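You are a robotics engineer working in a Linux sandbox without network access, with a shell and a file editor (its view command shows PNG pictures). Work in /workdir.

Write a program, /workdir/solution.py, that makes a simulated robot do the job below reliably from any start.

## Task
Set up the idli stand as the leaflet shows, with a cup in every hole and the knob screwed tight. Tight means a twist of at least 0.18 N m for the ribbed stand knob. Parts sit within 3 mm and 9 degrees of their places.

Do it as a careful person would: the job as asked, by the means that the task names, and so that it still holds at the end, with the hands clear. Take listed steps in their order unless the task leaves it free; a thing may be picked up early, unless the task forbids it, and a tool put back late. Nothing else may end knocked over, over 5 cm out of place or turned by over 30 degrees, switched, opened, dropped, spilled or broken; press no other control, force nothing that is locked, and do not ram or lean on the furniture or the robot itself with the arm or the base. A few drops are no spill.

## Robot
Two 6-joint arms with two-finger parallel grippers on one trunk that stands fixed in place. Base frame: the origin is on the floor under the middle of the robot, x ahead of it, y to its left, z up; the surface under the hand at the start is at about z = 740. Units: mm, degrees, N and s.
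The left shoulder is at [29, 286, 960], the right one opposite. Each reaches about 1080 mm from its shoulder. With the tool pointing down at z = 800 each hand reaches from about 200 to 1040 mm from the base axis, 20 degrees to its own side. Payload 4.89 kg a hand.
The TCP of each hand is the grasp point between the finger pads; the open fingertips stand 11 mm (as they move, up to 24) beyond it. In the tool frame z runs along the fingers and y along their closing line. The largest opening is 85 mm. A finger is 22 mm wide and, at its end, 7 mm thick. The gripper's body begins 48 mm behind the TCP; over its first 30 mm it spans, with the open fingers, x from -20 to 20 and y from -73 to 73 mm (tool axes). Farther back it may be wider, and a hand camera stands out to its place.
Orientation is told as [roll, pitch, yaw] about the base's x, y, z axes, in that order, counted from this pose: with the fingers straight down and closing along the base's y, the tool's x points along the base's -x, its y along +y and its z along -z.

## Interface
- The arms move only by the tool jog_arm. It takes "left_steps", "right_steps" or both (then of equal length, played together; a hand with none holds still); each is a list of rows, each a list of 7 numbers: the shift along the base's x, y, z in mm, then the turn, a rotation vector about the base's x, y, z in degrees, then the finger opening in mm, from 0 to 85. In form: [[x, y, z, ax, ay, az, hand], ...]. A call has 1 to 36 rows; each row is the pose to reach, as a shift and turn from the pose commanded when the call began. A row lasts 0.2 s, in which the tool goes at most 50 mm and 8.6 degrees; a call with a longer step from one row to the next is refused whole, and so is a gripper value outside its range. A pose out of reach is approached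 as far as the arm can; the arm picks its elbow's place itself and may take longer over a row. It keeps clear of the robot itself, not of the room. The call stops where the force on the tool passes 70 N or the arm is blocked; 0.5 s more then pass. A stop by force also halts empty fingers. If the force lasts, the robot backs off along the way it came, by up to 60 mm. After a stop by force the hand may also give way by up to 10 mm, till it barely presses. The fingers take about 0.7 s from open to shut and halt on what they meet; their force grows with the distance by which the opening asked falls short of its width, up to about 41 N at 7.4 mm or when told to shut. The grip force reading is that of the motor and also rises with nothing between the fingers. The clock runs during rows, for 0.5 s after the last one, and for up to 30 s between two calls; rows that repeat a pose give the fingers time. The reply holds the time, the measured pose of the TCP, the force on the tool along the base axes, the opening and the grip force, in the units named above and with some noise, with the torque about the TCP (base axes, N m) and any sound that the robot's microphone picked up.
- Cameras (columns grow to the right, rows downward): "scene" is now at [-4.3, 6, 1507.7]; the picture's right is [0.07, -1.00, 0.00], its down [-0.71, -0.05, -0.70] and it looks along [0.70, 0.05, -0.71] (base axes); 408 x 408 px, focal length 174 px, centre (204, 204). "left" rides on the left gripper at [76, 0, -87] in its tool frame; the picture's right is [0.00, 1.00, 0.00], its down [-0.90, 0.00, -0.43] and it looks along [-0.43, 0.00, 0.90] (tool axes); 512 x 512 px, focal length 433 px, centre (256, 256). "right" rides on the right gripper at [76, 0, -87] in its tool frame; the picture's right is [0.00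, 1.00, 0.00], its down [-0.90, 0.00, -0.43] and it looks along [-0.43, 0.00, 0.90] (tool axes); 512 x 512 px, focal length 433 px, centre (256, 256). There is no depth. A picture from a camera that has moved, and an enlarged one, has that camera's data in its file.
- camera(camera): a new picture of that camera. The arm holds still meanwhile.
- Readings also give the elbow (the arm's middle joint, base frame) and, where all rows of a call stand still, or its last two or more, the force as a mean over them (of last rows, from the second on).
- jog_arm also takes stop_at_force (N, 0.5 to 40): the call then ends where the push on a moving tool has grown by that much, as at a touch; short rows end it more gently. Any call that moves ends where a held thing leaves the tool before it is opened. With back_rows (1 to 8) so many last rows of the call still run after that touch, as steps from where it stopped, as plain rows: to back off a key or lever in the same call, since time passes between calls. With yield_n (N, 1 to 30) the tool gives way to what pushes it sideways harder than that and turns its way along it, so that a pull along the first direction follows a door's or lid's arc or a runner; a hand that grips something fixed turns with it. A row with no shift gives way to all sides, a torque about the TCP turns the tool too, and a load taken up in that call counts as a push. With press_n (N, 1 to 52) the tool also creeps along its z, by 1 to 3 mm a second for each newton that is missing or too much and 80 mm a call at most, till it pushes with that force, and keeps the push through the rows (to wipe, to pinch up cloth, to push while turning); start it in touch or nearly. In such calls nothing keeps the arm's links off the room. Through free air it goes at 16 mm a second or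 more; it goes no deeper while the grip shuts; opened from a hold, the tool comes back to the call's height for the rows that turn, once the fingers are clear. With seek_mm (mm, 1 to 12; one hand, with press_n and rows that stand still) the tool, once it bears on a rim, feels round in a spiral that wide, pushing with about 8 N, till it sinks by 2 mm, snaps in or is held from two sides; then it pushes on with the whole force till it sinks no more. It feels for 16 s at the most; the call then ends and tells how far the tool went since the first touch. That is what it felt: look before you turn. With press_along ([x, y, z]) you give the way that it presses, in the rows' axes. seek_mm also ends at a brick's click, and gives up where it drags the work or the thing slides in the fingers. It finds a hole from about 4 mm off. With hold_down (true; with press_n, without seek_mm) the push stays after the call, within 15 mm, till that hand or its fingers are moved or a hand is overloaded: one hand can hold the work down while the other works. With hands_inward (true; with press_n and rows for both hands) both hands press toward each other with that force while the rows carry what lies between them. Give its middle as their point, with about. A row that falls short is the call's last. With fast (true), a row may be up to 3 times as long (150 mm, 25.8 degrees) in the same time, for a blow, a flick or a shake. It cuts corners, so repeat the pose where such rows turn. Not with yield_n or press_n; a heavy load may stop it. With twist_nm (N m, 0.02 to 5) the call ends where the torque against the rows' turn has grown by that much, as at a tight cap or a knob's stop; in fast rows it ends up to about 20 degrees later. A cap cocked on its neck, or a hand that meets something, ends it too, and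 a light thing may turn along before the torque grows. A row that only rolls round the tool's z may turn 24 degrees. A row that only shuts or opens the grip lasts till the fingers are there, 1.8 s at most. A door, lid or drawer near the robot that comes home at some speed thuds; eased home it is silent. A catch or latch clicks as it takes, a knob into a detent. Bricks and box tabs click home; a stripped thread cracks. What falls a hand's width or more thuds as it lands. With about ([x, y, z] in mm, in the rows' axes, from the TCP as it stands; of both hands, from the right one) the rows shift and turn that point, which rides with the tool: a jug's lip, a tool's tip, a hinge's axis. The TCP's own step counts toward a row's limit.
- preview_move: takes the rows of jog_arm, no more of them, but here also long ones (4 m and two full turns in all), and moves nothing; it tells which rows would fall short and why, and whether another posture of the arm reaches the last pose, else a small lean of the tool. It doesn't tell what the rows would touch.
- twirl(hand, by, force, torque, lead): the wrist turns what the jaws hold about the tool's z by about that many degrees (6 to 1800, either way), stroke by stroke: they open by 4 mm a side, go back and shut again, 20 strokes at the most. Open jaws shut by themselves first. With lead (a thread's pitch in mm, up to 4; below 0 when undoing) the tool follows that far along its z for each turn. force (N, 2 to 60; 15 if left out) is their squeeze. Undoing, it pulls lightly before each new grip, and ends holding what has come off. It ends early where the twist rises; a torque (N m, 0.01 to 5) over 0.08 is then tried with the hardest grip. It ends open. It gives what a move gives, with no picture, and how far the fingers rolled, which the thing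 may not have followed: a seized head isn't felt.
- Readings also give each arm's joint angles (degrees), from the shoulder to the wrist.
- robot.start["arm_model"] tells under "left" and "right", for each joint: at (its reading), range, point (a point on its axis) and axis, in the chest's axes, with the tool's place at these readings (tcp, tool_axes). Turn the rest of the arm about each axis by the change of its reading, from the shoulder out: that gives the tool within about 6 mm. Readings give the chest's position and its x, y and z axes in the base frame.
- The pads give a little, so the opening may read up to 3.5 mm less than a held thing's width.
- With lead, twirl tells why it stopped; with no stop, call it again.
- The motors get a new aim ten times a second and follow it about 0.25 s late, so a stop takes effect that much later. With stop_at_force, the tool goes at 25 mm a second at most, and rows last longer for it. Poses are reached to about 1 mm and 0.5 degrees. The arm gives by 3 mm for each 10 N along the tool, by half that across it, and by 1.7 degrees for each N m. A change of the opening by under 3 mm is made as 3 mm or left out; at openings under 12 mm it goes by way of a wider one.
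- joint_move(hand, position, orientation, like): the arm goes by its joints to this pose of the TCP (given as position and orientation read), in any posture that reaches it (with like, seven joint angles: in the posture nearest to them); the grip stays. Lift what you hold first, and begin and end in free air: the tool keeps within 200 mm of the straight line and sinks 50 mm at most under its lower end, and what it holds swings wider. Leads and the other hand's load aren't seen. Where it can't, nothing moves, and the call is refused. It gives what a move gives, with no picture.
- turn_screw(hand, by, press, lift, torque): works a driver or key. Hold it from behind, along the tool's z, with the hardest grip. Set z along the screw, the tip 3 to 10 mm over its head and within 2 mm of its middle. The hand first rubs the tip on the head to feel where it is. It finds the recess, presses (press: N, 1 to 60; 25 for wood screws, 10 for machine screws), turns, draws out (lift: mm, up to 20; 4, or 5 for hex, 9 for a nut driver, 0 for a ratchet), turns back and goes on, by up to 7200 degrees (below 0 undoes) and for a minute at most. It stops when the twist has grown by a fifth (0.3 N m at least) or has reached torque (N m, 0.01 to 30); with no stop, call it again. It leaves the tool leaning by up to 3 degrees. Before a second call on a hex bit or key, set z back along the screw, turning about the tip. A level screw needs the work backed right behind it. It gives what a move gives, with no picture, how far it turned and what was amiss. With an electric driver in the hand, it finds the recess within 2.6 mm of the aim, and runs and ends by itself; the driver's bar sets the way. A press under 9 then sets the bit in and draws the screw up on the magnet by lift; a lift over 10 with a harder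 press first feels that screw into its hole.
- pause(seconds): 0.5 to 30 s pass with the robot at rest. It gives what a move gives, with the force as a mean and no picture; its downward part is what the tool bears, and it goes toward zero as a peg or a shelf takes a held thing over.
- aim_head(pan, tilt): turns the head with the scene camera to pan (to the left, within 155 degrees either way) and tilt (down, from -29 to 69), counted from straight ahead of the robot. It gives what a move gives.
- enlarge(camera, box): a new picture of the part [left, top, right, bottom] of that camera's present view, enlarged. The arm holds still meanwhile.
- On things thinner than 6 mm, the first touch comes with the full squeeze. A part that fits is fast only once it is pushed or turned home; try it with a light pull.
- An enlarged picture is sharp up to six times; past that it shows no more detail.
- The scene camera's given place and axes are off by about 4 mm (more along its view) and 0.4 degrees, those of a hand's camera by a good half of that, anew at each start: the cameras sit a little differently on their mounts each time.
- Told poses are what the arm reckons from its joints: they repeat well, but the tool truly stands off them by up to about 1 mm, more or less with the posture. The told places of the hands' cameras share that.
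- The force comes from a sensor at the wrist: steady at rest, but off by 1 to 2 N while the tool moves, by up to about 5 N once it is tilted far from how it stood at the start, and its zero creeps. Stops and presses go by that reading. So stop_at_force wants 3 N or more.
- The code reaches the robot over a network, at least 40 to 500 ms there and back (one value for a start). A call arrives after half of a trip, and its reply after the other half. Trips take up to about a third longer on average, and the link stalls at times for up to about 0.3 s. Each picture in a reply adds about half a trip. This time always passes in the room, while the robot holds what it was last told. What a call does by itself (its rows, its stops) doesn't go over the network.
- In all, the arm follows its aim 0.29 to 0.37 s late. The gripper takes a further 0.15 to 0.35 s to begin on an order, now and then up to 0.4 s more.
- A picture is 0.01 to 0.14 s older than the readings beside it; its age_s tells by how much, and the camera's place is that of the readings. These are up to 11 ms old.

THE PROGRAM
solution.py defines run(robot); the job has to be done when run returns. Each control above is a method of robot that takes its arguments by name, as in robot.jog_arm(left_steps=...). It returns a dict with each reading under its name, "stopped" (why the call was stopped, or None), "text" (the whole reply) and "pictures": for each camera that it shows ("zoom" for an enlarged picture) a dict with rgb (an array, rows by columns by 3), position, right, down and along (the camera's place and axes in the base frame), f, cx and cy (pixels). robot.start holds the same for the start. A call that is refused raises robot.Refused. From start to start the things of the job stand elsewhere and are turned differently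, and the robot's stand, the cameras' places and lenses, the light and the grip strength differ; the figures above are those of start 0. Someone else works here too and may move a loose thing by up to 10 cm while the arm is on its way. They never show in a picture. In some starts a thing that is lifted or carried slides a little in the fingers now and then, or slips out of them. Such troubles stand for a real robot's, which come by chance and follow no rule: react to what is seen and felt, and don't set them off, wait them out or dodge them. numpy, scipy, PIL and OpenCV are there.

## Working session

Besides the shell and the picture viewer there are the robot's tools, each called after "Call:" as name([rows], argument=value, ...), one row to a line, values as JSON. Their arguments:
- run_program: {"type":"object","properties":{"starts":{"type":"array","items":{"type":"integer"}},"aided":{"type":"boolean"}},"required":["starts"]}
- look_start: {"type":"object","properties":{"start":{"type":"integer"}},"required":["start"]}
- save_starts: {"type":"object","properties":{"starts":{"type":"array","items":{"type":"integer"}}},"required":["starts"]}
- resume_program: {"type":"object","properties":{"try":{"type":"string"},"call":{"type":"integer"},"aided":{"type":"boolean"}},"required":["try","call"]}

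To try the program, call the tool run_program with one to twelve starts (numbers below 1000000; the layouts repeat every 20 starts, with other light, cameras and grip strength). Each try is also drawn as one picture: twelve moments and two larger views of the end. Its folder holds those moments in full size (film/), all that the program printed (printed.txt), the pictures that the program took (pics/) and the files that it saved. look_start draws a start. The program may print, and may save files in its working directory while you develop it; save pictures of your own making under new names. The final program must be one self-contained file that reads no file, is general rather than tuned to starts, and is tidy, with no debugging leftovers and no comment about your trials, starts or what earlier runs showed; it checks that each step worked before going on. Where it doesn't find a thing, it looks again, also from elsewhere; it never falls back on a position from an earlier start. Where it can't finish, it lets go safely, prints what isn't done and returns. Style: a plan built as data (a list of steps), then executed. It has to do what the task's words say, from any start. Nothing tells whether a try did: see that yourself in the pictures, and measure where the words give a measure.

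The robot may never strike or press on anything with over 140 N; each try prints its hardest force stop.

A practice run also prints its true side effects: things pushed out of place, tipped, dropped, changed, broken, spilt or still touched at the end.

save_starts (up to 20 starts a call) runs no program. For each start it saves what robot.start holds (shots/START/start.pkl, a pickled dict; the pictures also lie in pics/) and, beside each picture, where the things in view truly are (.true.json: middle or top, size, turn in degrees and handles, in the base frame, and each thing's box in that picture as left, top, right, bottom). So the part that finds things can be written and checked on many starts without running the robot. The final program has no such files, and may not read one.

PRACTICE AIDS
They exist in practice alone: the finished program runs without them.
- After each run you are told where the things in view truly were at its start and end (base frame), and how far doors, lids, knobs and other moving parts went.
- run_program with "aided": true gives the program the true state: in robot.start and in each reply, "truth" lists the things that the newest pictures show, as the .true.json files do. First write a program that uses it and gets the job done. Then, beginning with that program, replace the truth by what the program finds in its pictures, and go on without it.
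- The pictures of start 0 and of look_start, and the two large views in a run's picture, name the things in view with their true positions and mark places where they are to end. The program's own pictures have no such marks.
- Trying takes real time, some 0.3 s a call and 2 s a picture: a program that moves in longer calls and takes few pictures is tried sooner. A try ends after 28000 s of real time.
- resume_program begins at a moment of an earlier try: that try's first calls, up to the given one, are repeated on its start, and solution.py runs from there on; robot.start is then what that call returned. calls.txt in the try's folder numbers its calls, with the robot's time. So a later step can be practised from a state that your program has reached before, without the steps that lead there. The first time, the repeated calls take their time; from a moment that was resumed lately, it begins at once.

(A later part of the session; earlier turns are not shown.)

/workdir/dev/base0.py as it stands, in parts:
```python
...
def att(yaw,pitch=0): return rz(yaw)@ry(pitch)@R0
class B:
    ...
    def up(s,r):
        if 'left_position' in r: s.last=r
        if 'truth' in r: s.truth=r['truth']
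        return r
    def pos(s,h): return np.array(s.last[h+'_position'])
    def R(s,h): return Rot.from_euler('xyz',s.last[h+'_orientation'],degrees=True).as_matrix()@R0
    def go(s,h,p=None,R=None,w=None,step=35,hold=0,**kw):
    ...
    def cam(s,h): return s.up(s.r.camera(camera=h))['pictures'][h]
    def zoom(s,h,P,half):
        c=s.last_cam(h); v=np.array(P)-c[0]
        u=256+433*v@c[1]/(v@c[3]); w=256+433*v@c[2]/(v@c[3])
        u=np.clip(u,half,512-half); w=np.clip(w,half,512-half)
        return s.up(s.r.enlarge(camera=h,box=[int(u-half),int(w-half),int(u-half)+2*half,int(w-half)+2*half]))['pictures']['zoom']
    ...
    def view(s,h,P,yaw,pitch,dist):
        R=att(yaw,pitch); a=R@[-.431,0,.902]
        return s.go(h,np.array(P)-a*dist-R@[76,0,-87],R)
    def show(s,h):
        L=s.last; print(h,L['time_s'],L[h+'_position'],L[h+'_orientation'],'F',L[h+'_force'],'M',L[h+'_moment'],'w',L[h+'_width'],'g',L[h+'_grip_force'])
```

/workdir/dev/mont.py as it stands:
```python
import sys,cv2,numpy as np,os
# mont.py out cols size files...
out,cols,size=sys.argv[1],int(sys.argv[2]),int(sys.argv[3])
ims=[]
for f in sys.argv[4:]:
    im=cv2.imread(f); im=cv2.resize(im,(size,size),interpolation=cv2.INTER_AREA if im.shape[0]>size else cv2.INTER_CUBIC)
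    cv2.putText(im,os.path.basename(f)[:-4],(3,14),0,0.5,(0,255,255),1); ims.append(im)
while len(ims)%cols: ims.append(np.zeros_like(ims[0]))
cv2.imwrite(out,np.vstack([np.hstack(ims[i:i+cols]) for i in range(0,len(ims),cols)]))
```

View /workdir/view/a.jpg

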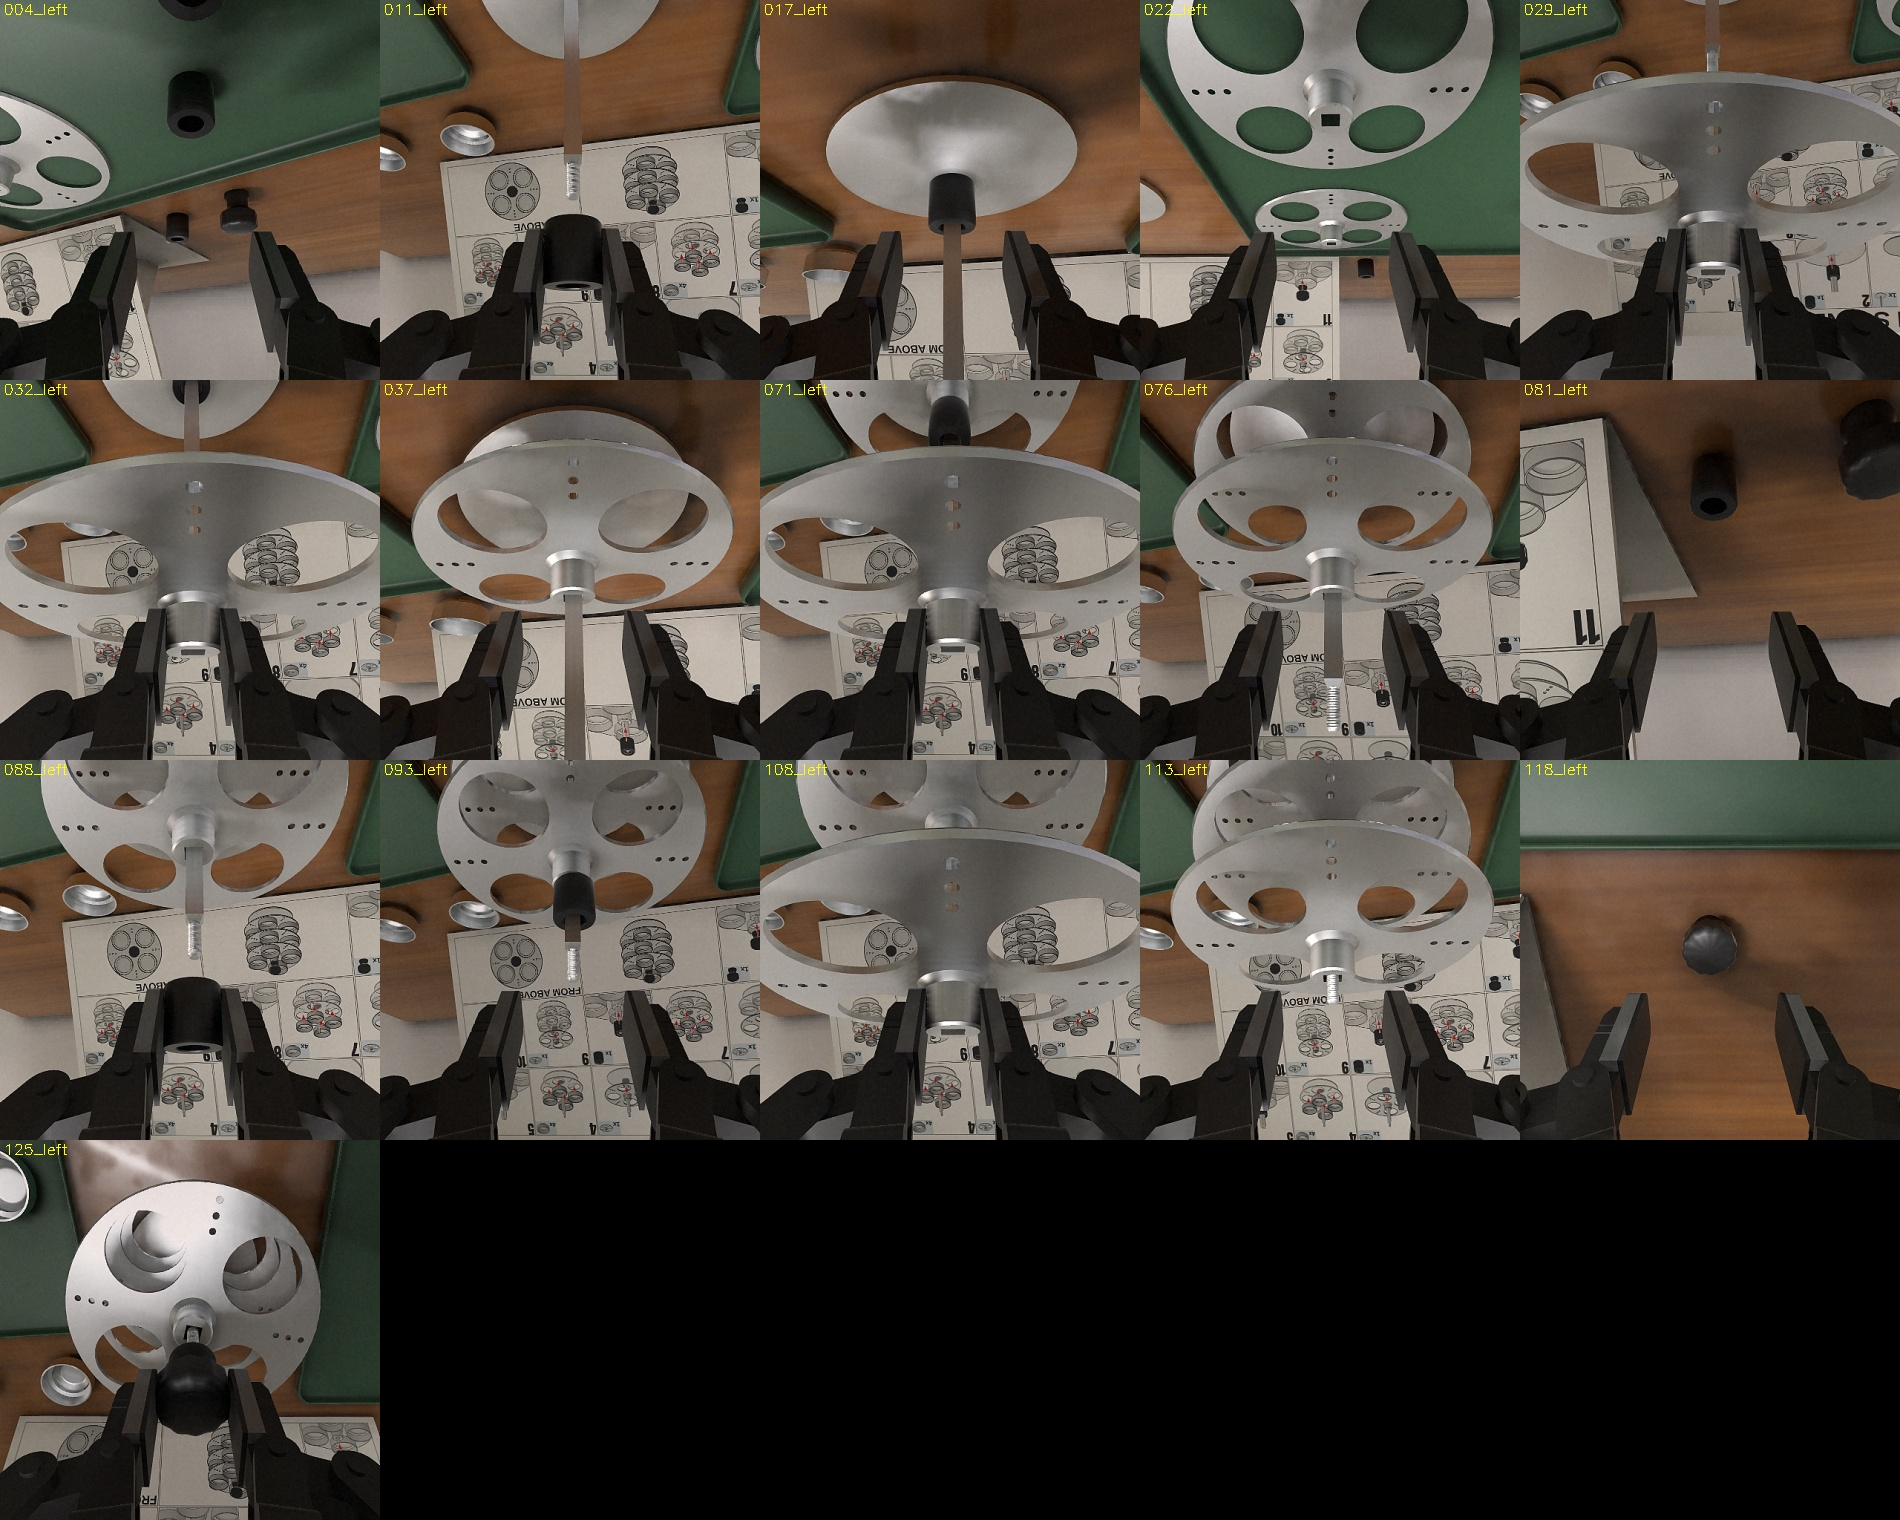

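```bash
cd /workdir; cat >> dev/base0.py <<'E'
def things(b,name):
    T=b.truth['things'] if isinstance(b.truth,dict) else b.truth
    return [t for t in T if name in t['name']]
def tell(b,name,near,r=60):
    for t in things(b,name):
        if np.hypot(t['centre'][0]-near[0],t['centre'][1]-near[1])<r: print('   T',t['name'],t['centre'],t['yaw'],t['tilt'],t['foot_top_z'])
def G(b,h,P,R,d=15,**kw): return b.go(h,np.array(P)-R[:,2]*d,R,**kw)
def extra(r): 
    for l in r['text'].split('\n'):
        if not l.startswith(('left_','right_','time','chest','head','right joints','truth')): print('   >',l[:300])
E
cat dev/base0.py > solution.py; cat >> solution.py <<'E'
def run(robot):
    b=B(robot); h='left'; S=np.array([735.,50]); b.w[h]=0
    b.go(h,[*S,950],att(0)); b.show(h); b.zoom(h,[*S,910],70)
    extra(b.go(h,[*S,925],step=5,stop_at_force=4)); b.show(h); b.zoom(h,[*S,910],70)
    for i in range(5):
        r=b.up(robot.twirl(hand=h,by=1440,lead=1.0,torque=0.3)); extra(r); b.show(h); print([k for k in r if not k.startswith(('left_','right_'))])
        b.cam(h); tell(b,'foot',S); 
        if 'twist' in r['text']: break
E
```

```text
(no output)
```

Call:
resume_program(try="runs/006_start0", call=99, aided=true)

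```text
start 0: the program ran to its end; ended at 371 s after 10 calls; force stops 0; side effects: none; picture: runs/007_start0/film.png
truly, at the start (base frame, mm): idli stand foot middle [735.0, 50.0, 821.0], turned -12.0 degrees; black spacer middle [810.0, 405.0, 756.0], turned 90.0 degrees; four-hole steamer plate middle [618.0, 440.0, 755.0], turned -90.0 degrees; idli cup middle [577.0, -111.0, 757.0], turned -86.0 degrees; idli cup middle [583.0, -197.0, 757.0], turned -86.0 degrees; idli cup middle [589.0, -282.0, 757.0], turned -86.0 degrees; idli cup middle [594.0, -368.0, 757.0], turned -86.0 degrees; four-hole steamer plate middle [618.0, 256.0, 755.0], turned -90.0 degrees; idli cup middle [663.0, -105.0, 757.0], turned -86.0 degrees; idli cup middle [669.0, -191.0, 757.0], turned -86.0 degrees; idli cup middle [863.0, -192.0, 753.0], turned -153.0 degrees; idli cup middle [680.0, -363.0, 757.0], turned -86.0 degrees; black spacer middle [956.0, 305.0, 752.0], turned 63.0 degrees; four-hole steamer plate middle [802.0, 256.0, 755.0], turned -90.0 degrees; idli cup middle [855.0, -82.0, 753.0], turned 56.0 degrees; idli cup middle [679.0, -287.0, 757.0], turned 43.0 degrees
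truly, at the end (base frame, mm): idli stand foot middle [736.0, 50.0, 821.0], turned -11.0 degrees; four-hole steamer plate middle [735.0, 50.0, 879.0], turned -100.0 degrees; idli cup middle [577.0, -111.0, 757.0], turned -86.0 degrees; idli cup middle [583.0, -197.0, 757.0], turned -86.0 degrees; idli cup middle [589.0, -282.0, 757.0], turned -86.0 degrees; idli cup middle [594.0, -368.0, 757.0], turned -86.0 degrees; four-hole steamer plate middle [736.0, 50.0, 787.0], turned -101.0 degrees; idli cup middle [663.0, -105.0, 757.0], turned -86.0 degrees; idli cup middle [669.0, -191.0, 757.0], turned -86.0 degrees; idli cup middle [863.0, -192.0, 753.0], turned -153.0 degrees; idli cup middle [680.0, -363.0, 757.0], turned -86.0 degrees; four-hole steamer plate middle [736.0, 50.0, 833.0], turned -100.0 degrees; idli cup middle [855.0, -82.0, 753.0], turned 56.0 degrees; idli cup middle [679.0, -287.0, 757.0], turned 43.0 degrees; idli cup middle [760.0, -271.0, 757.0], turned -86.0 degrees; idli cup middle [864.0, -355.0, 753.0], turned 178.0 degrees
left 195.5 [735.3, 49.9, 950.2] [-0.1, 0.2, 0.1] F [-0.2, 0.0, 0.2] M [0.02, -0.02, 0.01] w 29.0 g 40.9
STOP stopped in row 5 (left hand): the force on the tool changed by as much as was asked; the commanded pose now lies on the row's line, as far along as the tool got
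   > left joints allow a turn about the tool's z of: [190.0, -150.0]
   > stopped in row 5 (left hand): the force on the tool changed by as much as was asked; the commanded pose now lies on the row's line, as far along as the tool got
left 198.0 [734.5, 50.3, 940.3] [-0.1, 0.1, 0.1] F [0.2, 0.1, 1.3] M [-0.03, 0.0, 0.01] w 29.0 g 41.0
   > fingers rolled: 1070.0
   > strokes: 7
left 267.0 [735.4, 50.4, 937.7] [0.1, 0.2, -169.3] F [-0.2, -0.5, 0.4] M [0.09, -0.03, 0.02] w 43.6 g 0.1
['stopped', 'text', 'time_s', 'chest position', 'chest axes', 'head pan, tilt', 'fingers rolled', 'strokes', 'truth', 'pictures']
   T idli stand foot [735.0, 50.0, 821.0] -12.0 0 [740.0, 903.0]
   > fingers rolled: 900.0
   > strokes: 6
left 333.3 [736.6, 50.4, 936.0] [0.0, -0.2, -169.0] F [-0.2, -0.2, 0.1] M [0.05, -0.03, 0.0] w 43.6 g 0.0
['stopped', 'text', 'time_s', 'chest position', 'chest axes', 'head pan, tilt', 'fingers rolled', 'strokes', 'truth', 'pictures']
   T idli stand foot [735.0, 50.0, 821.0] -12.0 0 [740.0, 903.0]
   > fingers rolled: 200.0
   > strokes: 4
   > stopped: the twist at the wrist rose to the torque asked for
left 369.9 [735.3, 50.1, 935.8] [-0.1, 0.3, -17.2] F [-0.6, -0.2, 0.6] M [0.03, -0.06, 0.0] w 42.2 g 0.1
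['stopped', 'text', 'time_s', 'chest position', 'chest axes', 'head pan, tilt', 'fingers rolled', 'strokes', 'truth', 'pictures']
   T idli stand foot [736.0, 50.0, 821.0] -11.0 0 [740.0, 903.0]
```

```bash
cd /workdir; tail -3 runs/007_start0/calls.txt; cat dev/base0.py > solution.py; cat >> solution.py <<'E'
def run(robot):
    b=B(robot); h='left'; S=np.array([735.,50]); b.w[h]=43
    b.view('right',[735,50,895],75,-60,260); b.zoom('right',[735,50,900],60)
    b.go(h,w=0,hold=3); b.show(h)
    y=b.last['left_orientation'][2]
    for i in range(14):
        b.up(robot.jog_arm(left_steps=[[0,0,0,0,0,-4,0]]*6)); b.show(h)
        if i%4==3: b.zoom('right',[735,50,900],60); tell(b,'foot',S)
    extra(b.up(robot.jog_arm(left_steps=[[0,0,0,0,0,0,0]]*3,press_n=25))); b.show(h)
    extra(b.up(robot.jog_arm(left_steps=[[0,0,0,0,0,-2*i,0] for i in range(1,20)],press_n=25,twist_nm=0.8))); b.show(h)
    b.zoom('right',[735,50,900],60); tell(b,'foot',S)
E
```

```text
107 333.7 s camera
108 369.9 s twirl
109 370.3 s camera
```

Call:
resume_program(try="runs/007_start0", call=109, aided=true)

```text
start 0: the program ran to its end; ended at 420 s after 23 calls; force stops 0; side effects: id knob is still touched; picture: runs/008_start0/film.png
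truly, at the start (base frame, mm): idli stand foot middle [735.0, 50.0, 821.0], turned -12.0 degrees; black spacer middle [810.0, 405.0, 756.0], turned 90.0 degrees; four-hole steamer plate middle [618.0, 440.0, 755.0], turned -90.0 degrees; idli cup middle [577.0, -111.0, 757.0], turned -86.0 degrees; idli cup middle [583.0, -197.0, 757.0], turned -86.0 degrees; idli cup middle [589.0, -282.0, 757.0], turned -86.0 degrees; idli cup middle [594.0, -368.0, 757.0], turned -86.0 degrees; four-hole steamer plate middle [618.0, 256.0, 755.0], turned -90.0 degrees; idli cup middle [663.0, -105.0, 757.0], turned -86.0 degrees; idli cup middle [669.0, -191.0, 757.0], turned -86.0 degrees; idli cup middle [863.0, -192.0, 753.0], turned -153.0 degrees; idli cup middle [680.0, -363.0, 757.0], turned -86.0 degrees; black spacer middle [956.0, 305.0, 752.0], turned 63.0 degrees; four-hole steamer plate middle [802.0, 256.0, 755.0], turned -90.0 degrees; idli cup middle [855.0, -82.0, 753.0], turned 56.0 degrees; idli cup middle [679.0, -287.0, 757.0], turned 43.0 degrees
truly, at the end (base frame, mm): idli stand foot middle [736.0, 50.0, 821.0], turned -59.0 degrees; black spacer middle [736.0, 50.0, 764.0], turned 62.0 degrees; four-hole steamer plate middle [736.0, 50.0, 879.0], turned -150.0 degrees; idli cup middle [577.0, -111.0, 757.0], turned -86.0 degrees; idli cup middle [583.0, -197.0, 757.0], turned -86.0 degrees; idli cup middle [589.0, -282.0, 757.0], turned -86.0 degrees; idli cup middle [594.0, -368.0, 757.0], turned -86.0 degrees; black spacer middle [735.0, 50.0, 810.0], turned -163.0 degrees; four-hole steamer plate middle [736.0, 49.0, 787.0], turned -149.0 degrees; idli cup middle [663.0, -105.0, 757.0], turned -86.0 degrees; idli cup middle [669.0, -191.0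, 757.0], turned -86.0 degrees; idli cup middle [863.0, -192.0, 753.0], turned -153.0 degrees; idli cup middle [680.0, -363.0, 757.0], turned -86.0 degrees; black spacer middle [737.0, 51.0, 856.0], turned 24.0 degrees; four-hole steamer plate middle [736.0, 50.0, 833.0], turned -150.0 degrees; idli cup middle [855.0, -82.0, 753.0], turned 56.0 degrees
left 377.1 [735.5, 50.2, 935.9] [-0.1, 0.3, -17.2] F [-0.2, 0.0, 0.8] M [0.04, -0.02, -0.01] w 28.7 g 41.1
left 379.4 [735.5, 50.3, 935.9] [-0.1, 0.3, -20.7] F [-0.2, -0.1, 0.4] M [0.04, -0.11, 0.31] w 28.7 g 40.4
left 381.6 [735.4, 50.3, 935.9] [-0.1, 0.3, -24.8] F [-0.1, 0.0, 0.3] M [0.01, -0.06, 0.23] w 28.7 g 40.7
left 383.9 [735.3, 50.4, 935.9] [-0.1, 0.3, -28.7] F [0.0, -0.3, 0.3] M [0.05, -0.04, 0.25] w 28.7 g 41.0
left 386.2 [735.9, 50.7, 935.9] [-0.1, 0.4, -33.1] F [-2.1, 1.7, 0.4] M [0.03, -0.01, 0.09] w 28.7 g 40.8
   T idli stand foot [736.0, 50.0, 821.0] -25.0 0 [740.0, 903.0]
left 389.1 [736.0, 50.6, 935.9] [-0.1, 0.3, -36.9] F [0.2, -1.0, 0.2] M [0.08, -0.02, 0.2] w 28.7 g 40.4
left 391.3 [736.0, 50.7, 935.9] [-0.1, 0.3, -40.8] F [-0.4, -0.5, 0.8] M [0.08, -0.04, 0.25] w 28.7 g 41.1
left 393.6 [735.9, 51.0, 935.9] [-0.1, 0.3, -44.7] F [-0.2, 0.3, 0.2] M [0.03, -0.09, 0.23] w 28.7 g 41.0
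left 395.9 [735.9, 50.2, 936.0] [-0.1, 0.3, -49.0] F [-1.5, -2.1, 0.3] M [0.03, -0.07, 0.16] w 28.7 g 41.0
   T idli stand foot [736.0, 50.0, 821.0] -38.0 0 [740.0, 903.0]
left 398.8 [736.1, 50.6, 936.0] [-0.1, 0.3, -52.7] F [0.5, 1.0, 0.6] M [0.08, -0.06, 0.23] w 28.7 g 40.6
left 401.1 [736.0, 50.3, 936.0] [-0.1, 0.3, -56.7] F [-0.5, -1.2, 0.7] M [0.09, -0.01, 0.2] w 28.7 g 41.0
left 403.3 [736.0, 50.5, 936.1] [-0.1, 0.3, -60.7] F [-0.4, -1.0, 0.3] M [0.1, -0.01, 0.22] w 28.7 g 41.1
left 405.6 [736.0, 50.6, 936.1] [-0.1, 0.3, -64.7] F [-0.3, -0.5, 0.4] M [0.11, 0.0, 0.25] w 28.7 g 40.7
   T idli stand foot [736.0, 50.0, 821.0] -52.0 0 [740.0, 903.0]
left 408.5 [736.0, 50.6, 936.1] [-0.1, 0.3, -69.0] F [0.5, -0.4, 0.2] M [0.05, 0.0, 0.21] w 28.7 g 40.8
left 410.8 [735.9, 50.5, 936.1] [-0.1, 0.3, -72.5] F [-0.5, -0.4, 0.5] M [0.0, -0.04, 0.28] w 28.7 g 40.5
   > left joints allow a turn about the tool's z of: [120.0, -230.0]
left 412.4 [736.0, 50.5, 936.1] [-0.1, 0.2, -72.7] F [-3.9, 1.8, 23.5] M [0.06, 0.22, 0.19] w 28.7 g 41.1
   > left joints allow a turn about the tool's z of: [80.0, -260.0]
left 419.7 [735.8, 49.1, 934.2] [0.3, 0.1, -110.2] F [-4.2, -1.6, 25.0] M [0.12, 0.14, 0.52] w 29.0 g 41.1
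   T idli stand foot [736.0, 50.0, 821.0] -59.0 0 [740.0, 903.0]
```

```bash
cd /workdir; cat dev/base0.py > solution.py; cat >> solution.py <<'E'
import json
def run(robot):
    b=B(robot); b.up(robot.start); log=[]
    def keep(tag): log.append((tag,{k:v for k,v in b.last.items() if k not in('pictures','text','truth')},b.truth))
    b.go('left',[430,560,1060],att(0)); b.go('right',[430,-480,1060],att(0))
    b.up(robot.aim_head(pan=8,tilt=45))
    b.up(robot.enlarge(camera='scene',box=[84,134,224,274])); keep('sl')
    P=np.array(things(b,'plate')[0]['centre']); 
    b.up(robot.enlarge(camera='scene',box=[184,134,324,274])); keep('sr')
    S=np.array(things(b,'foot')[0]['centre']); C=np.array(things(b,'cup')[0]['centre'])
    b.view('left',P+[230,-70,0],0,15,420); b.cam('left'); keep('sv')
    for yaw,pitch,d in[(-80,0,260),(0,0,260),(80,0,260),(0,-37,230)]:
        b.view('left',P,yaw,pitch,d); b.cam('left'); keep('cal')
    b.go('left',b.pos('left')+[0,0,180])
    for yaw in(-50,-20):
        b.view('left',[S[0],S[1],850],yaw,-37,230); b.zoom('left',[S[0],S[1],870],80); keep('rod')
    b.view('left',[S[0],S[1],800],-20,-20,290); b.cam('left'); keep('foot')
    b.go('left',[430,560,1060],att(0))
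    b.view('right',C+[130,-130,0],0,15,450); b.cam('right'); keep('sv')
    for yaw,pitch,d in[(-80,0,260),(0,0,260),(80,0,260)]:
        b.view('right',C+[0,-130,0],yaw,pitch,d); b.cam('right'); keep('cal')
    pickle.dump(log,open('log.pkl','wb'))
E
```

```text
(no output)
```

Call:
run_program(starts=[2,5,8,11,15,16], aided=true)

```text
start 2: the program ran to its end; ended at 49 s after 31 calls; force stops 0; side effects: none; picture: runs/009_start2/film.png
truly, at the start (base frame, mm): idli stand foot middle [697.0, 223.0, 821.0], turned -83.0 degrees; four-hole steamer plate middle [621.0, 585.0, 755.0], turned -90.0 degrees; idli cup middle [593.0, 56.0, 757.0], turned -86.0 degrees; idli cup middle [599.0, -29.0, 757.0], turned -86.0 degrees; idli cup middle [605.0, -115.0, 757.0], turned -86.0 degrees; idli cup middle [610.0, -201.0, 757.0], turned -86.0 degrees; black spacer middle [921.0, 511.0, 752.0], turned -151.0 degrees; four-hole steamer plate middle [621.0, 401.0, 755.0], turned -90.0 degrees; idli cup middle [679.0, 62.0, 757.0], turned -86.0 degrees; idli cup middle [720.0, -31.0, 757.0], turned -28.0 degrees; idli cup middle [690.0, -110.0, 757.0], turned -86.0 degrees; idli cup middle [696.0, -195.0, 757.0], turned -86.0 degrees; four-hole steamer plate middle [812.0, 392.0, 755.0], turned -6.0 degrees; idli cup middle [759.0, 77.0, 757.0], turned -53.0 degrees; idli cup middle [853.0, -119.0, 755.0], turned 150.0 degrees; idli cup middle [776.0, -104.0, 757.0], turned -86.0 degrees
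truly, at the end (base frame, mm): idli stand foot middle [697.0, 223.0, 821.0], turned -83.0 degrees; four-hole steamer plate middle [621.0, 585.0, 755.0], turned -90.0 degrees; idli cup middle [593.0, 56.0, 757.0], turned -86.0 degrees; idli cup middle [599.0, -29.0, 757.0], turned -86.0 degrees; idli cup middle [605.0, -115.0, 757.0], turned -86.0 degrees; idli cup middle [610.0, -201.0, 757.0], turned -86.0 degrees; four-hole steamer plate middle [621.0, 401.0, 755.0], turned -90.0 degrees; idli cup middle [679.0, 62.0, 757.0], turned -86.0 degrees; idli cup middle [720.0, -31.0, 757.0], turned -28.0 degrees; idli cup middle [690.0, -110.0, 757.0], turned -86.0 degrees; idli cup middle [696.0, -195.0, 757.0], turned -86.0 degrees; four-hole steamer plate middle [812.0, 392.0, 755.0], turned -6.0 degrees; idli cup middle [759.0, 77.0, 757.0], turned -53.0 degrees; idli cup middle [853.0, -119.0, 755.0], turned 150.0 degrees; idli cup middle [776.0, -104.0, 757.0], turned -86.0 degrees; idli cup middle [782.0, -190.0, 757.0], turned -86.0 degrees

start 5: the program ran to its end; ended at 46 s after 31 calls; force stops 0; side effects: none; picture: runs/009_start5/film.png
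truly, at the start (base frame, mm): idli stand foot middle [623.0, 102.0, 821.0], turned -13.0 degrees; black spacer middle [878.0, 472.0, 752.0], turned -120.0 degrees; four-hole steamer plate middle [500.0, 486.0, 755.0], turned -90.0 degrees; idli cup middle [478.0, -40.0, 757.0], turned -90.0 degrees; idli cup middle [478.0, -126.0, 757.0], turned -90.0 degrees; idli cup middle [477.0, -212.0, 757.0], turned -90.0 degrees; idli cup middle [477.0, -298.0, 757.0], turned -90.0 degrees; black spacer middle [838.0, 410.0, 752.0], turned -64.0 degrees; four-hole steamer plate middle [498.0, 302.0, 755.0], turned -90.0 degrees; idli cup middle [564.0, -40.0, 757.0], turned -90.0 degrees; idli cup middle [780.0, -232.0, 753.0], turned 13.0 degrees; idli cup middle [557.0, -106.0, 757.0], turned 0.0 degrees; idli cup middle [563.0, -298.0, 757.0], turned -90.0 degrees; black spacer middle [679.0, 428.0, 756.0], turned -77.0 degrees; four-hole steamer plate middle [682.0, 300.0, 755.0], turned -90.0 degrees; idli cup middle [756.0, -39.0, 753.0], turned 93.0 degrees
truly, at the end (base frame, mm): idli stand foot middle [623.0, 102.0, 821.0], turned -13.0 degrees; four-hole steamer plate middle [500.0, 486.0, 755.0], turned -90.0 degrees; idli cup middle [478.0, -40.0, 757.0], turned -90.0 degrees; idli cup middle [478.0, -126.0, 757.0], turned -90.0 degrees; idli cup middle [477.0, -212.0, 757.0], turned -90.0 degrees; idli cup middle [477.0, -298.0, 757.0], turned -90.0 degrees; four-hole steamer plate middle [498.0, 302.0, 755.0], turned -90.0 degrees; idli cup middle [564.0, -40.0, 757.0], turned -90.0 degrees; idli cup middle [780.0, -232.0, 753.0], turned 13.0 degrees; idli cup middle [557.0, -106.0, 757.0], turned 0.0 degrees; idli cup middle [563.0, -298.0, 757.0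], turned -90.0 degrees; four-hole steamer plate middle [682.0, 300.0, 755.0], turned -90.0 degrees; idli cup middle [756.0, -39.0, 753.0], turned 93.0 degrees; idli cup middle [781.0, -151.0, 753.0], turned -76.0 degrees; idli cup middle [649.0, -212.0, 757.0], turned -90.0 degrees; cup tray middle [563.0, -169.0, 747.0], turned -90.0 degrees

start 8: the program ran to its end; ended at 50 s after 31 calls; force stops 0; side effects: none; picture: runs/009_start8/film.png
truly, at the start (base frame, mm): idli stand foot middle [827.0, 61.0, 821.0], turned 129.0 degrees; black spacer middle [799.0, 426.0, 756.0], turned -110.0 degrees; four-hole steamer plate middle [671.0, 435.0, 755.0], turned -90.0 degrees; idli cup middle [646.0, -100.0, 757.0], turned -93.0 degrees; idli cup middle [642.0, -186.0, 757.0], turned -93.0 degrees; idli cup middle [637.0, -272.0, 757.0], turned -93.0 degrees; idli cup middle [633.0, -358.0, 757.0], turned -93.0 degrees; four-hole steamer plate middle [671.0, 251.0, 755.0], turned -90.0 degrees; idli cup middle [732.0, -105.0, 757.0], turned -93.0 degrees; idli cup middle [727.0, -191.0, 757.0], turned -93.0 degrees; idli cup middle [706.0, -284.0, 757.0], turned -94.0 degrees; idli cup middle [718.0, -362.0, 757.0], turned -93.0 degrees; four-hole steamer plate middle [855.0, 251.0, 755.0], turned -90.0 degrees; idli cup middle [816.0, -88.0, 757.0], turned 7.0 degrees; idli cup middle [813.0, -195.0, 757.0], turned -93.0 degrees; idli cup middle [916.0, -129.0, 753.0], turned -138.0 degrees
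truly, at the end (base frame, mm): idli stand foot middle [827.0, 61.0, 821.0], turned 129.0 degrees; four-hole steamer plate middle [671.0, 435.0, 755.0], turned -90.0 degrees; idli cup middle [646.0, -100.0, 757.0], turned -93.0 degrees; idli cup middle [642.0, -186.0, 757.0], turned -93.0 degrees; idli cup middle [637.0, -272.0, 757.0], turned -93.0 degrees; idli cup middle [633.0, -358.0, 757.0], turned -93.0 degrees; four-hole steamer plate middle [671.0, 251.0, 755.0], turned -90.0 degrees; idli cup middle [732.0, -105.0, 757.0], turned -93.0 degrees; idli cup middle [727.0, -191.0, 757.0], turned -93.0 degrees; idli cup middle [706.0, -284.0, 757.0], turned -94.0 degrees; idli cup middle [718.0, -362.0, 757.0], turned -93.0 degrees; four-hole steamer plate middle [855.0, 251.0, 755.0], turned -90.0 degrees; idli cup middle [816.0, -88.0, 757.0], turned 7.0 degrees; idli cup middle [813.0, -195.0, 757.0], turned -93.0 degrees; idli cup middle [916.0, -129.0, 753.0], turned -138.0 degrees; cup tray middle [725.0, -233.0, 747.0], turned -93.0 degrees

start 11: the program ran to its end; ended at 52 s after 31 calls; force stops 0; side effects: none; picture: runs/009_start11/film.png
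truly, at the start (base frame, mm): idli stand foot middle [667.0, 200.0, 821.0], turned -91.0 degrees; black spacer middle [703.0, 619.0, 756.0], turned -93.0 degrees; four-hole steamer plate middle [564.0, 594.0, 755.0], turned -93.0 degrees; idli cup middle [535.0, 63.0, 757.0], turned -93.0 degrees; idli cup middle [530.0, -22.0, 757.0], turned -93.0 degrees; idli cup middle [525.0, -108.0, 757.0], turned -93.0 degrees; idli cup middle [519.0, -194.0, 757.0], turned -93.0 degrees; black spacer middle [718.0, 526.0, 756.0], turned -175.0 degrees; four-hole steamer plate middle [554.0, 411.0, 755.0], turned -93.0 degrees; idli cup middle [621.0, 58.0, 757.0], turned -93.0 degrees; idli cup middle [616.0, -28.0, 757.0], turned -93.0 degrees; idli cup middle [861.0, -139.0, 753.0], turned -104.0 degrees; idli cup middle [605.0, -199.0, 757.0], turned -93.0 degrees; black spacer middle [880.0, 560.0, 752.0], turned 127.0 degrees; four-hole steamer plate middle [737.0, 400.0, 755.0], turned -93.0 degrees; idli cup middle [805.0, 74.0, 753.0], turned 12.0 degrees
truly, at the end (base frame, mm): idli stand foot middle [667.0, 200.0, 821.0], turned -91.0 degrees; four-hole steamer plate middle [564.0, 594.0, 755.0], turned -93.0 degrees; idli cup middle [535.0, 63.0, 757.0], turned -93.0 degrees; idli cup middle [530.0, -22.0, 757.0], turned -93.0 degrees; idli cup middle [525.0, -108.0, 757.0], turned -93.0 degrees; idli cup middle [519.0, -194.0, 757.0], turned -93.0 degrees; four-hole steamer plate middle [554.0, 411.0, 755.0], turned -93.0 degrees; idli cup middle [621.0, 58.0, 757.0], turned -93.0 degrees; idli cup middle [616.0, -28.0, 757.0], turned -93.0 degrees; idli cup middle [605.0, -199.0, 757.0], turned -93.0 degrees; four-hole steamer plate middle [737.0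, 400.0, 755.0], turned -93.0 degrees; idli cup middle [805.0, 74.0, 753.0], turned 12.0 degrees; idli cup middle [716.0, 23.0, 757.0], turned 176.0 degrees; idli cup middle [696.0, -119.0, 757.0], turned -93.0 degrees; cup tray middle [613.0, -71.0, 747.0], turned -93.0 degrees; tier tray middle [651.0, 497.0, 747.0], turned -93.0 degrees

start 15: the program ran to its end; ended at 54 s after 31 calls; force stops 0; side effects: none; picture: runs/009_start15/film.png
truly, at the start (base frame, mm): idli stand foot middle [834.0, 95.0, 821.0], turned 165.0 degrees; black spacer middle [1023.0, 430.0, 752.0], turned -74.0 degrees; four-hole steamer plate middle [660.0, 487.0, 755.0], turned -92.0 degrees; idli cup middle [652.0, -48.0, 757.0], turned -90.0 degrees; idli cup middle [652.0, -134.0, 757.0], turned -90.0 degrees; idli cup middle [652.0, -220.0, 757.0], turned -90.0 degrees; idli cup middle [652.0, -306.0, 757.0], turned -90.0 degrees; black spacer middle [995.0, 339.0, 752.0], turned 119.0 degrees; four-hole steamer plate middle [653.0, 303.0, 755.0], turned -92.0 degrees; idli cup middle [738.0, -48.0, 757.0], turned -90.0 degrees; idli cup middle [738.0, -134.0, 757.0], turned -90.0 degrees; idli cup middle [817.0, -148.0, 757.0], turned 77.0 degrees; idli cup middle [738.0, -306.0, 757.0], turned -90.0 degrees; black spacer middle [814.0, 445.0, 756.0], turned -75.0 degrees; four-hole steamer plate middle [837.0, 296.0, 755.0], turned -92.0 degrees; idli cup middle [824.0, -48.0, 757.0], turned -90.0 degrees
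truly, at the end (base frame, mm): idli stand foot middle [834.0, 95.0, 821.0], turned 165.0 degrees; four-hole steamer plate middle [660.0, 487.0, 755.0], turned -92.0 degrees; idli cup middle [652.0, -48.0, 757.0], turned -90.0 degrees; idli cup middle [652.0, -134.0, 757.0], turned -90.0 degrees; idli cup middle [652.0, -220.0, 757.0], turned -90.0 degrees; idli cup middle [652.0, -306.0, 757.0], turned -90.0 degrees; four-hole steamer plate middle [653.0, 303.0, 755.0], turned -92.0 degrees; idli cup middle [738.0, -48.0, 757.0], turned -90.0 degrees; idli cup middle [738.0, -134.0, 757.0], turned -90.0 degrees; idli cup middle [817.0, -148.0, 757.0], turned 77.0 degrees; idli cup middle [738.0, -306.0, 757.0], turned -90.0 degrees; four-hole steamer plate middle [837.0, 296.0, 755.0], turned -92.0 degrees; idli cup middle [824.0, -48.0, 757.0], turned -90.0 degrees; idli cup middle [931.0, -194.0, 753.0], turned 7.0 degrees; idli cup middle [824.0, -220.0, 757.0], turned -90.0 degrees; cup tray middle [738.0, -177.0, 747.0], turned -90.0 degrees

start 16: the program ran to its end; ended at 61 s after 31 calls; force stops 0; side effects: none; picture: runs/009_start16/film.png
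truly, at the start (base frame, mm): idli stand foot middle [731.0, 222.0, 821.0], turned -29.0 degrees; four-hole steamer plate middle [589.0, 608.0, 755.0], turned 9.0 degrees; idli cup middle [552.0, 52.0, 757.0], turned -90.0 degrees; idli cup middle [552.0, -34.0, 757.0], turned -90.0 degrees; idli cup middle [552.0, -120.0, 757.0], turned -90.0 degrees; idli cup middle [552.0, -206.0, 757.0], turned -90.0 degrees; black spacer middle [765.0, 531.0, 756.0], turned 103.0 degrees; four-hole steamer plate middle [565.0, 418.0, 755.0], turned -88.0 degrees; idli cup middle [638.0, 52.0, 757.0], turned -90.0 degrees; idli cup middle [745.0, -112.0, 757.0], turned 61.0 degrees; idli cup middle [818.0, 10.0, 753.0], turned -75.0 degrees; idli cup middle [638.0, -206.0, 757.0], turned -90.0 degrees; four-hole steamer plate middle [749.0, 426.0, 755.0], turned -88.0 degrees; idli cup middle [724.0, 52.0, 757.0], turned -90.0 degrees; idli cup middle [624.0, -37.0, 757.0], turned -72.0 degrees; idli cup middle [842.0, -141.0, 753.0], turned -64.0 degrees
truly, at the end (base frame, mm): idli stand foot middle [731.0, 222.0, 821.0], turned -29.0 degrees; four-hole steamer plate middle [566.0, 588.0, 755.0], turned 9.0 degrees; idli cup middle [552.0, 52.0, 757.0], turned -90.0 degrees; idli cup middle [552.0, -34.0, 757.0], turned -90.0 degrees; idli cup middle [552.0, -120.0, 757.0], turned -90.0 degrees; idli cup middle [552.0, -206.0, 757.0], turned -90.0 degrees; four-hole steamer plate middle [565.0, 418.0, 755.0], turned -88.0 degrees; idli cup middle [638.0, 52.0, 757.0], turned -90.0 degrees; idli cup middle [745.0, -112.0, 757.0], turned 61.0 degrees; idli cup middle [818.0, 10.0, 753.0], turned -75.0 degrees; idli cup middle [638.0, -206.0, 757.0], turned -90.0 degrees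; four-hole steamer plate middle [749.0, 426.0, 755.0], turned -88.0 degrees; idli cup middle [724.0, 52.0, 757.0], turned -90.0 degrees; idli cup middle [624.0, -37.0, 757.0], turned -72.0 degrees; idli cup middle [842.0, -141.0, 753.0], turned -64.0 degrees; idli cup middle [724.0, -206.0, 757.0], turned -90.0 degrees
```

```bash
cd /workdir; ls runs; ls runs/009_start2 runs/009_start2/pics | tr '\n' ' '
```

```text
002_start1
003_start0
004_start0
005_start0
006_start0
007_start0
008_start0
009_start11
009_start15
009_start16
009_start2
009_start5
009_start8
runs/009_start2: calls.txt film film.png log.pkl pics printed.txt solution.py  runs/009_start2/pics: 000_left.json 000_left.png 000_right.json 000_right.png 000_scene.json 000_scene.png 005_zoom.json 005_zoom.png 006_zoom.json 006_zoom.png 009_left.json 009_left.png 011_left.json 011_left.png 014_left.json 014_left.png 016_left.json 016_left.png 019_left.json 019_left.png 023_zoom.json 023_zoom.png 025_zoom.json 025_zoom.png 027_left.json 027_left.png 031_right.json 031_right.png 034_right.json 034_right.png 036_right.json 036_right.png 039_right.json 039_right.png 
```

```bash
cd /workdir; python3 dev/mont.py view/a.jpg 6 330 $(for s in 2 5 8 11 15 16; do ls runs/009_start$s/pics/*.png | sed -n '4,6p;11p;13,14p'; done)
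```

```text
(no output)
```

View /workdir/view/a.jpg

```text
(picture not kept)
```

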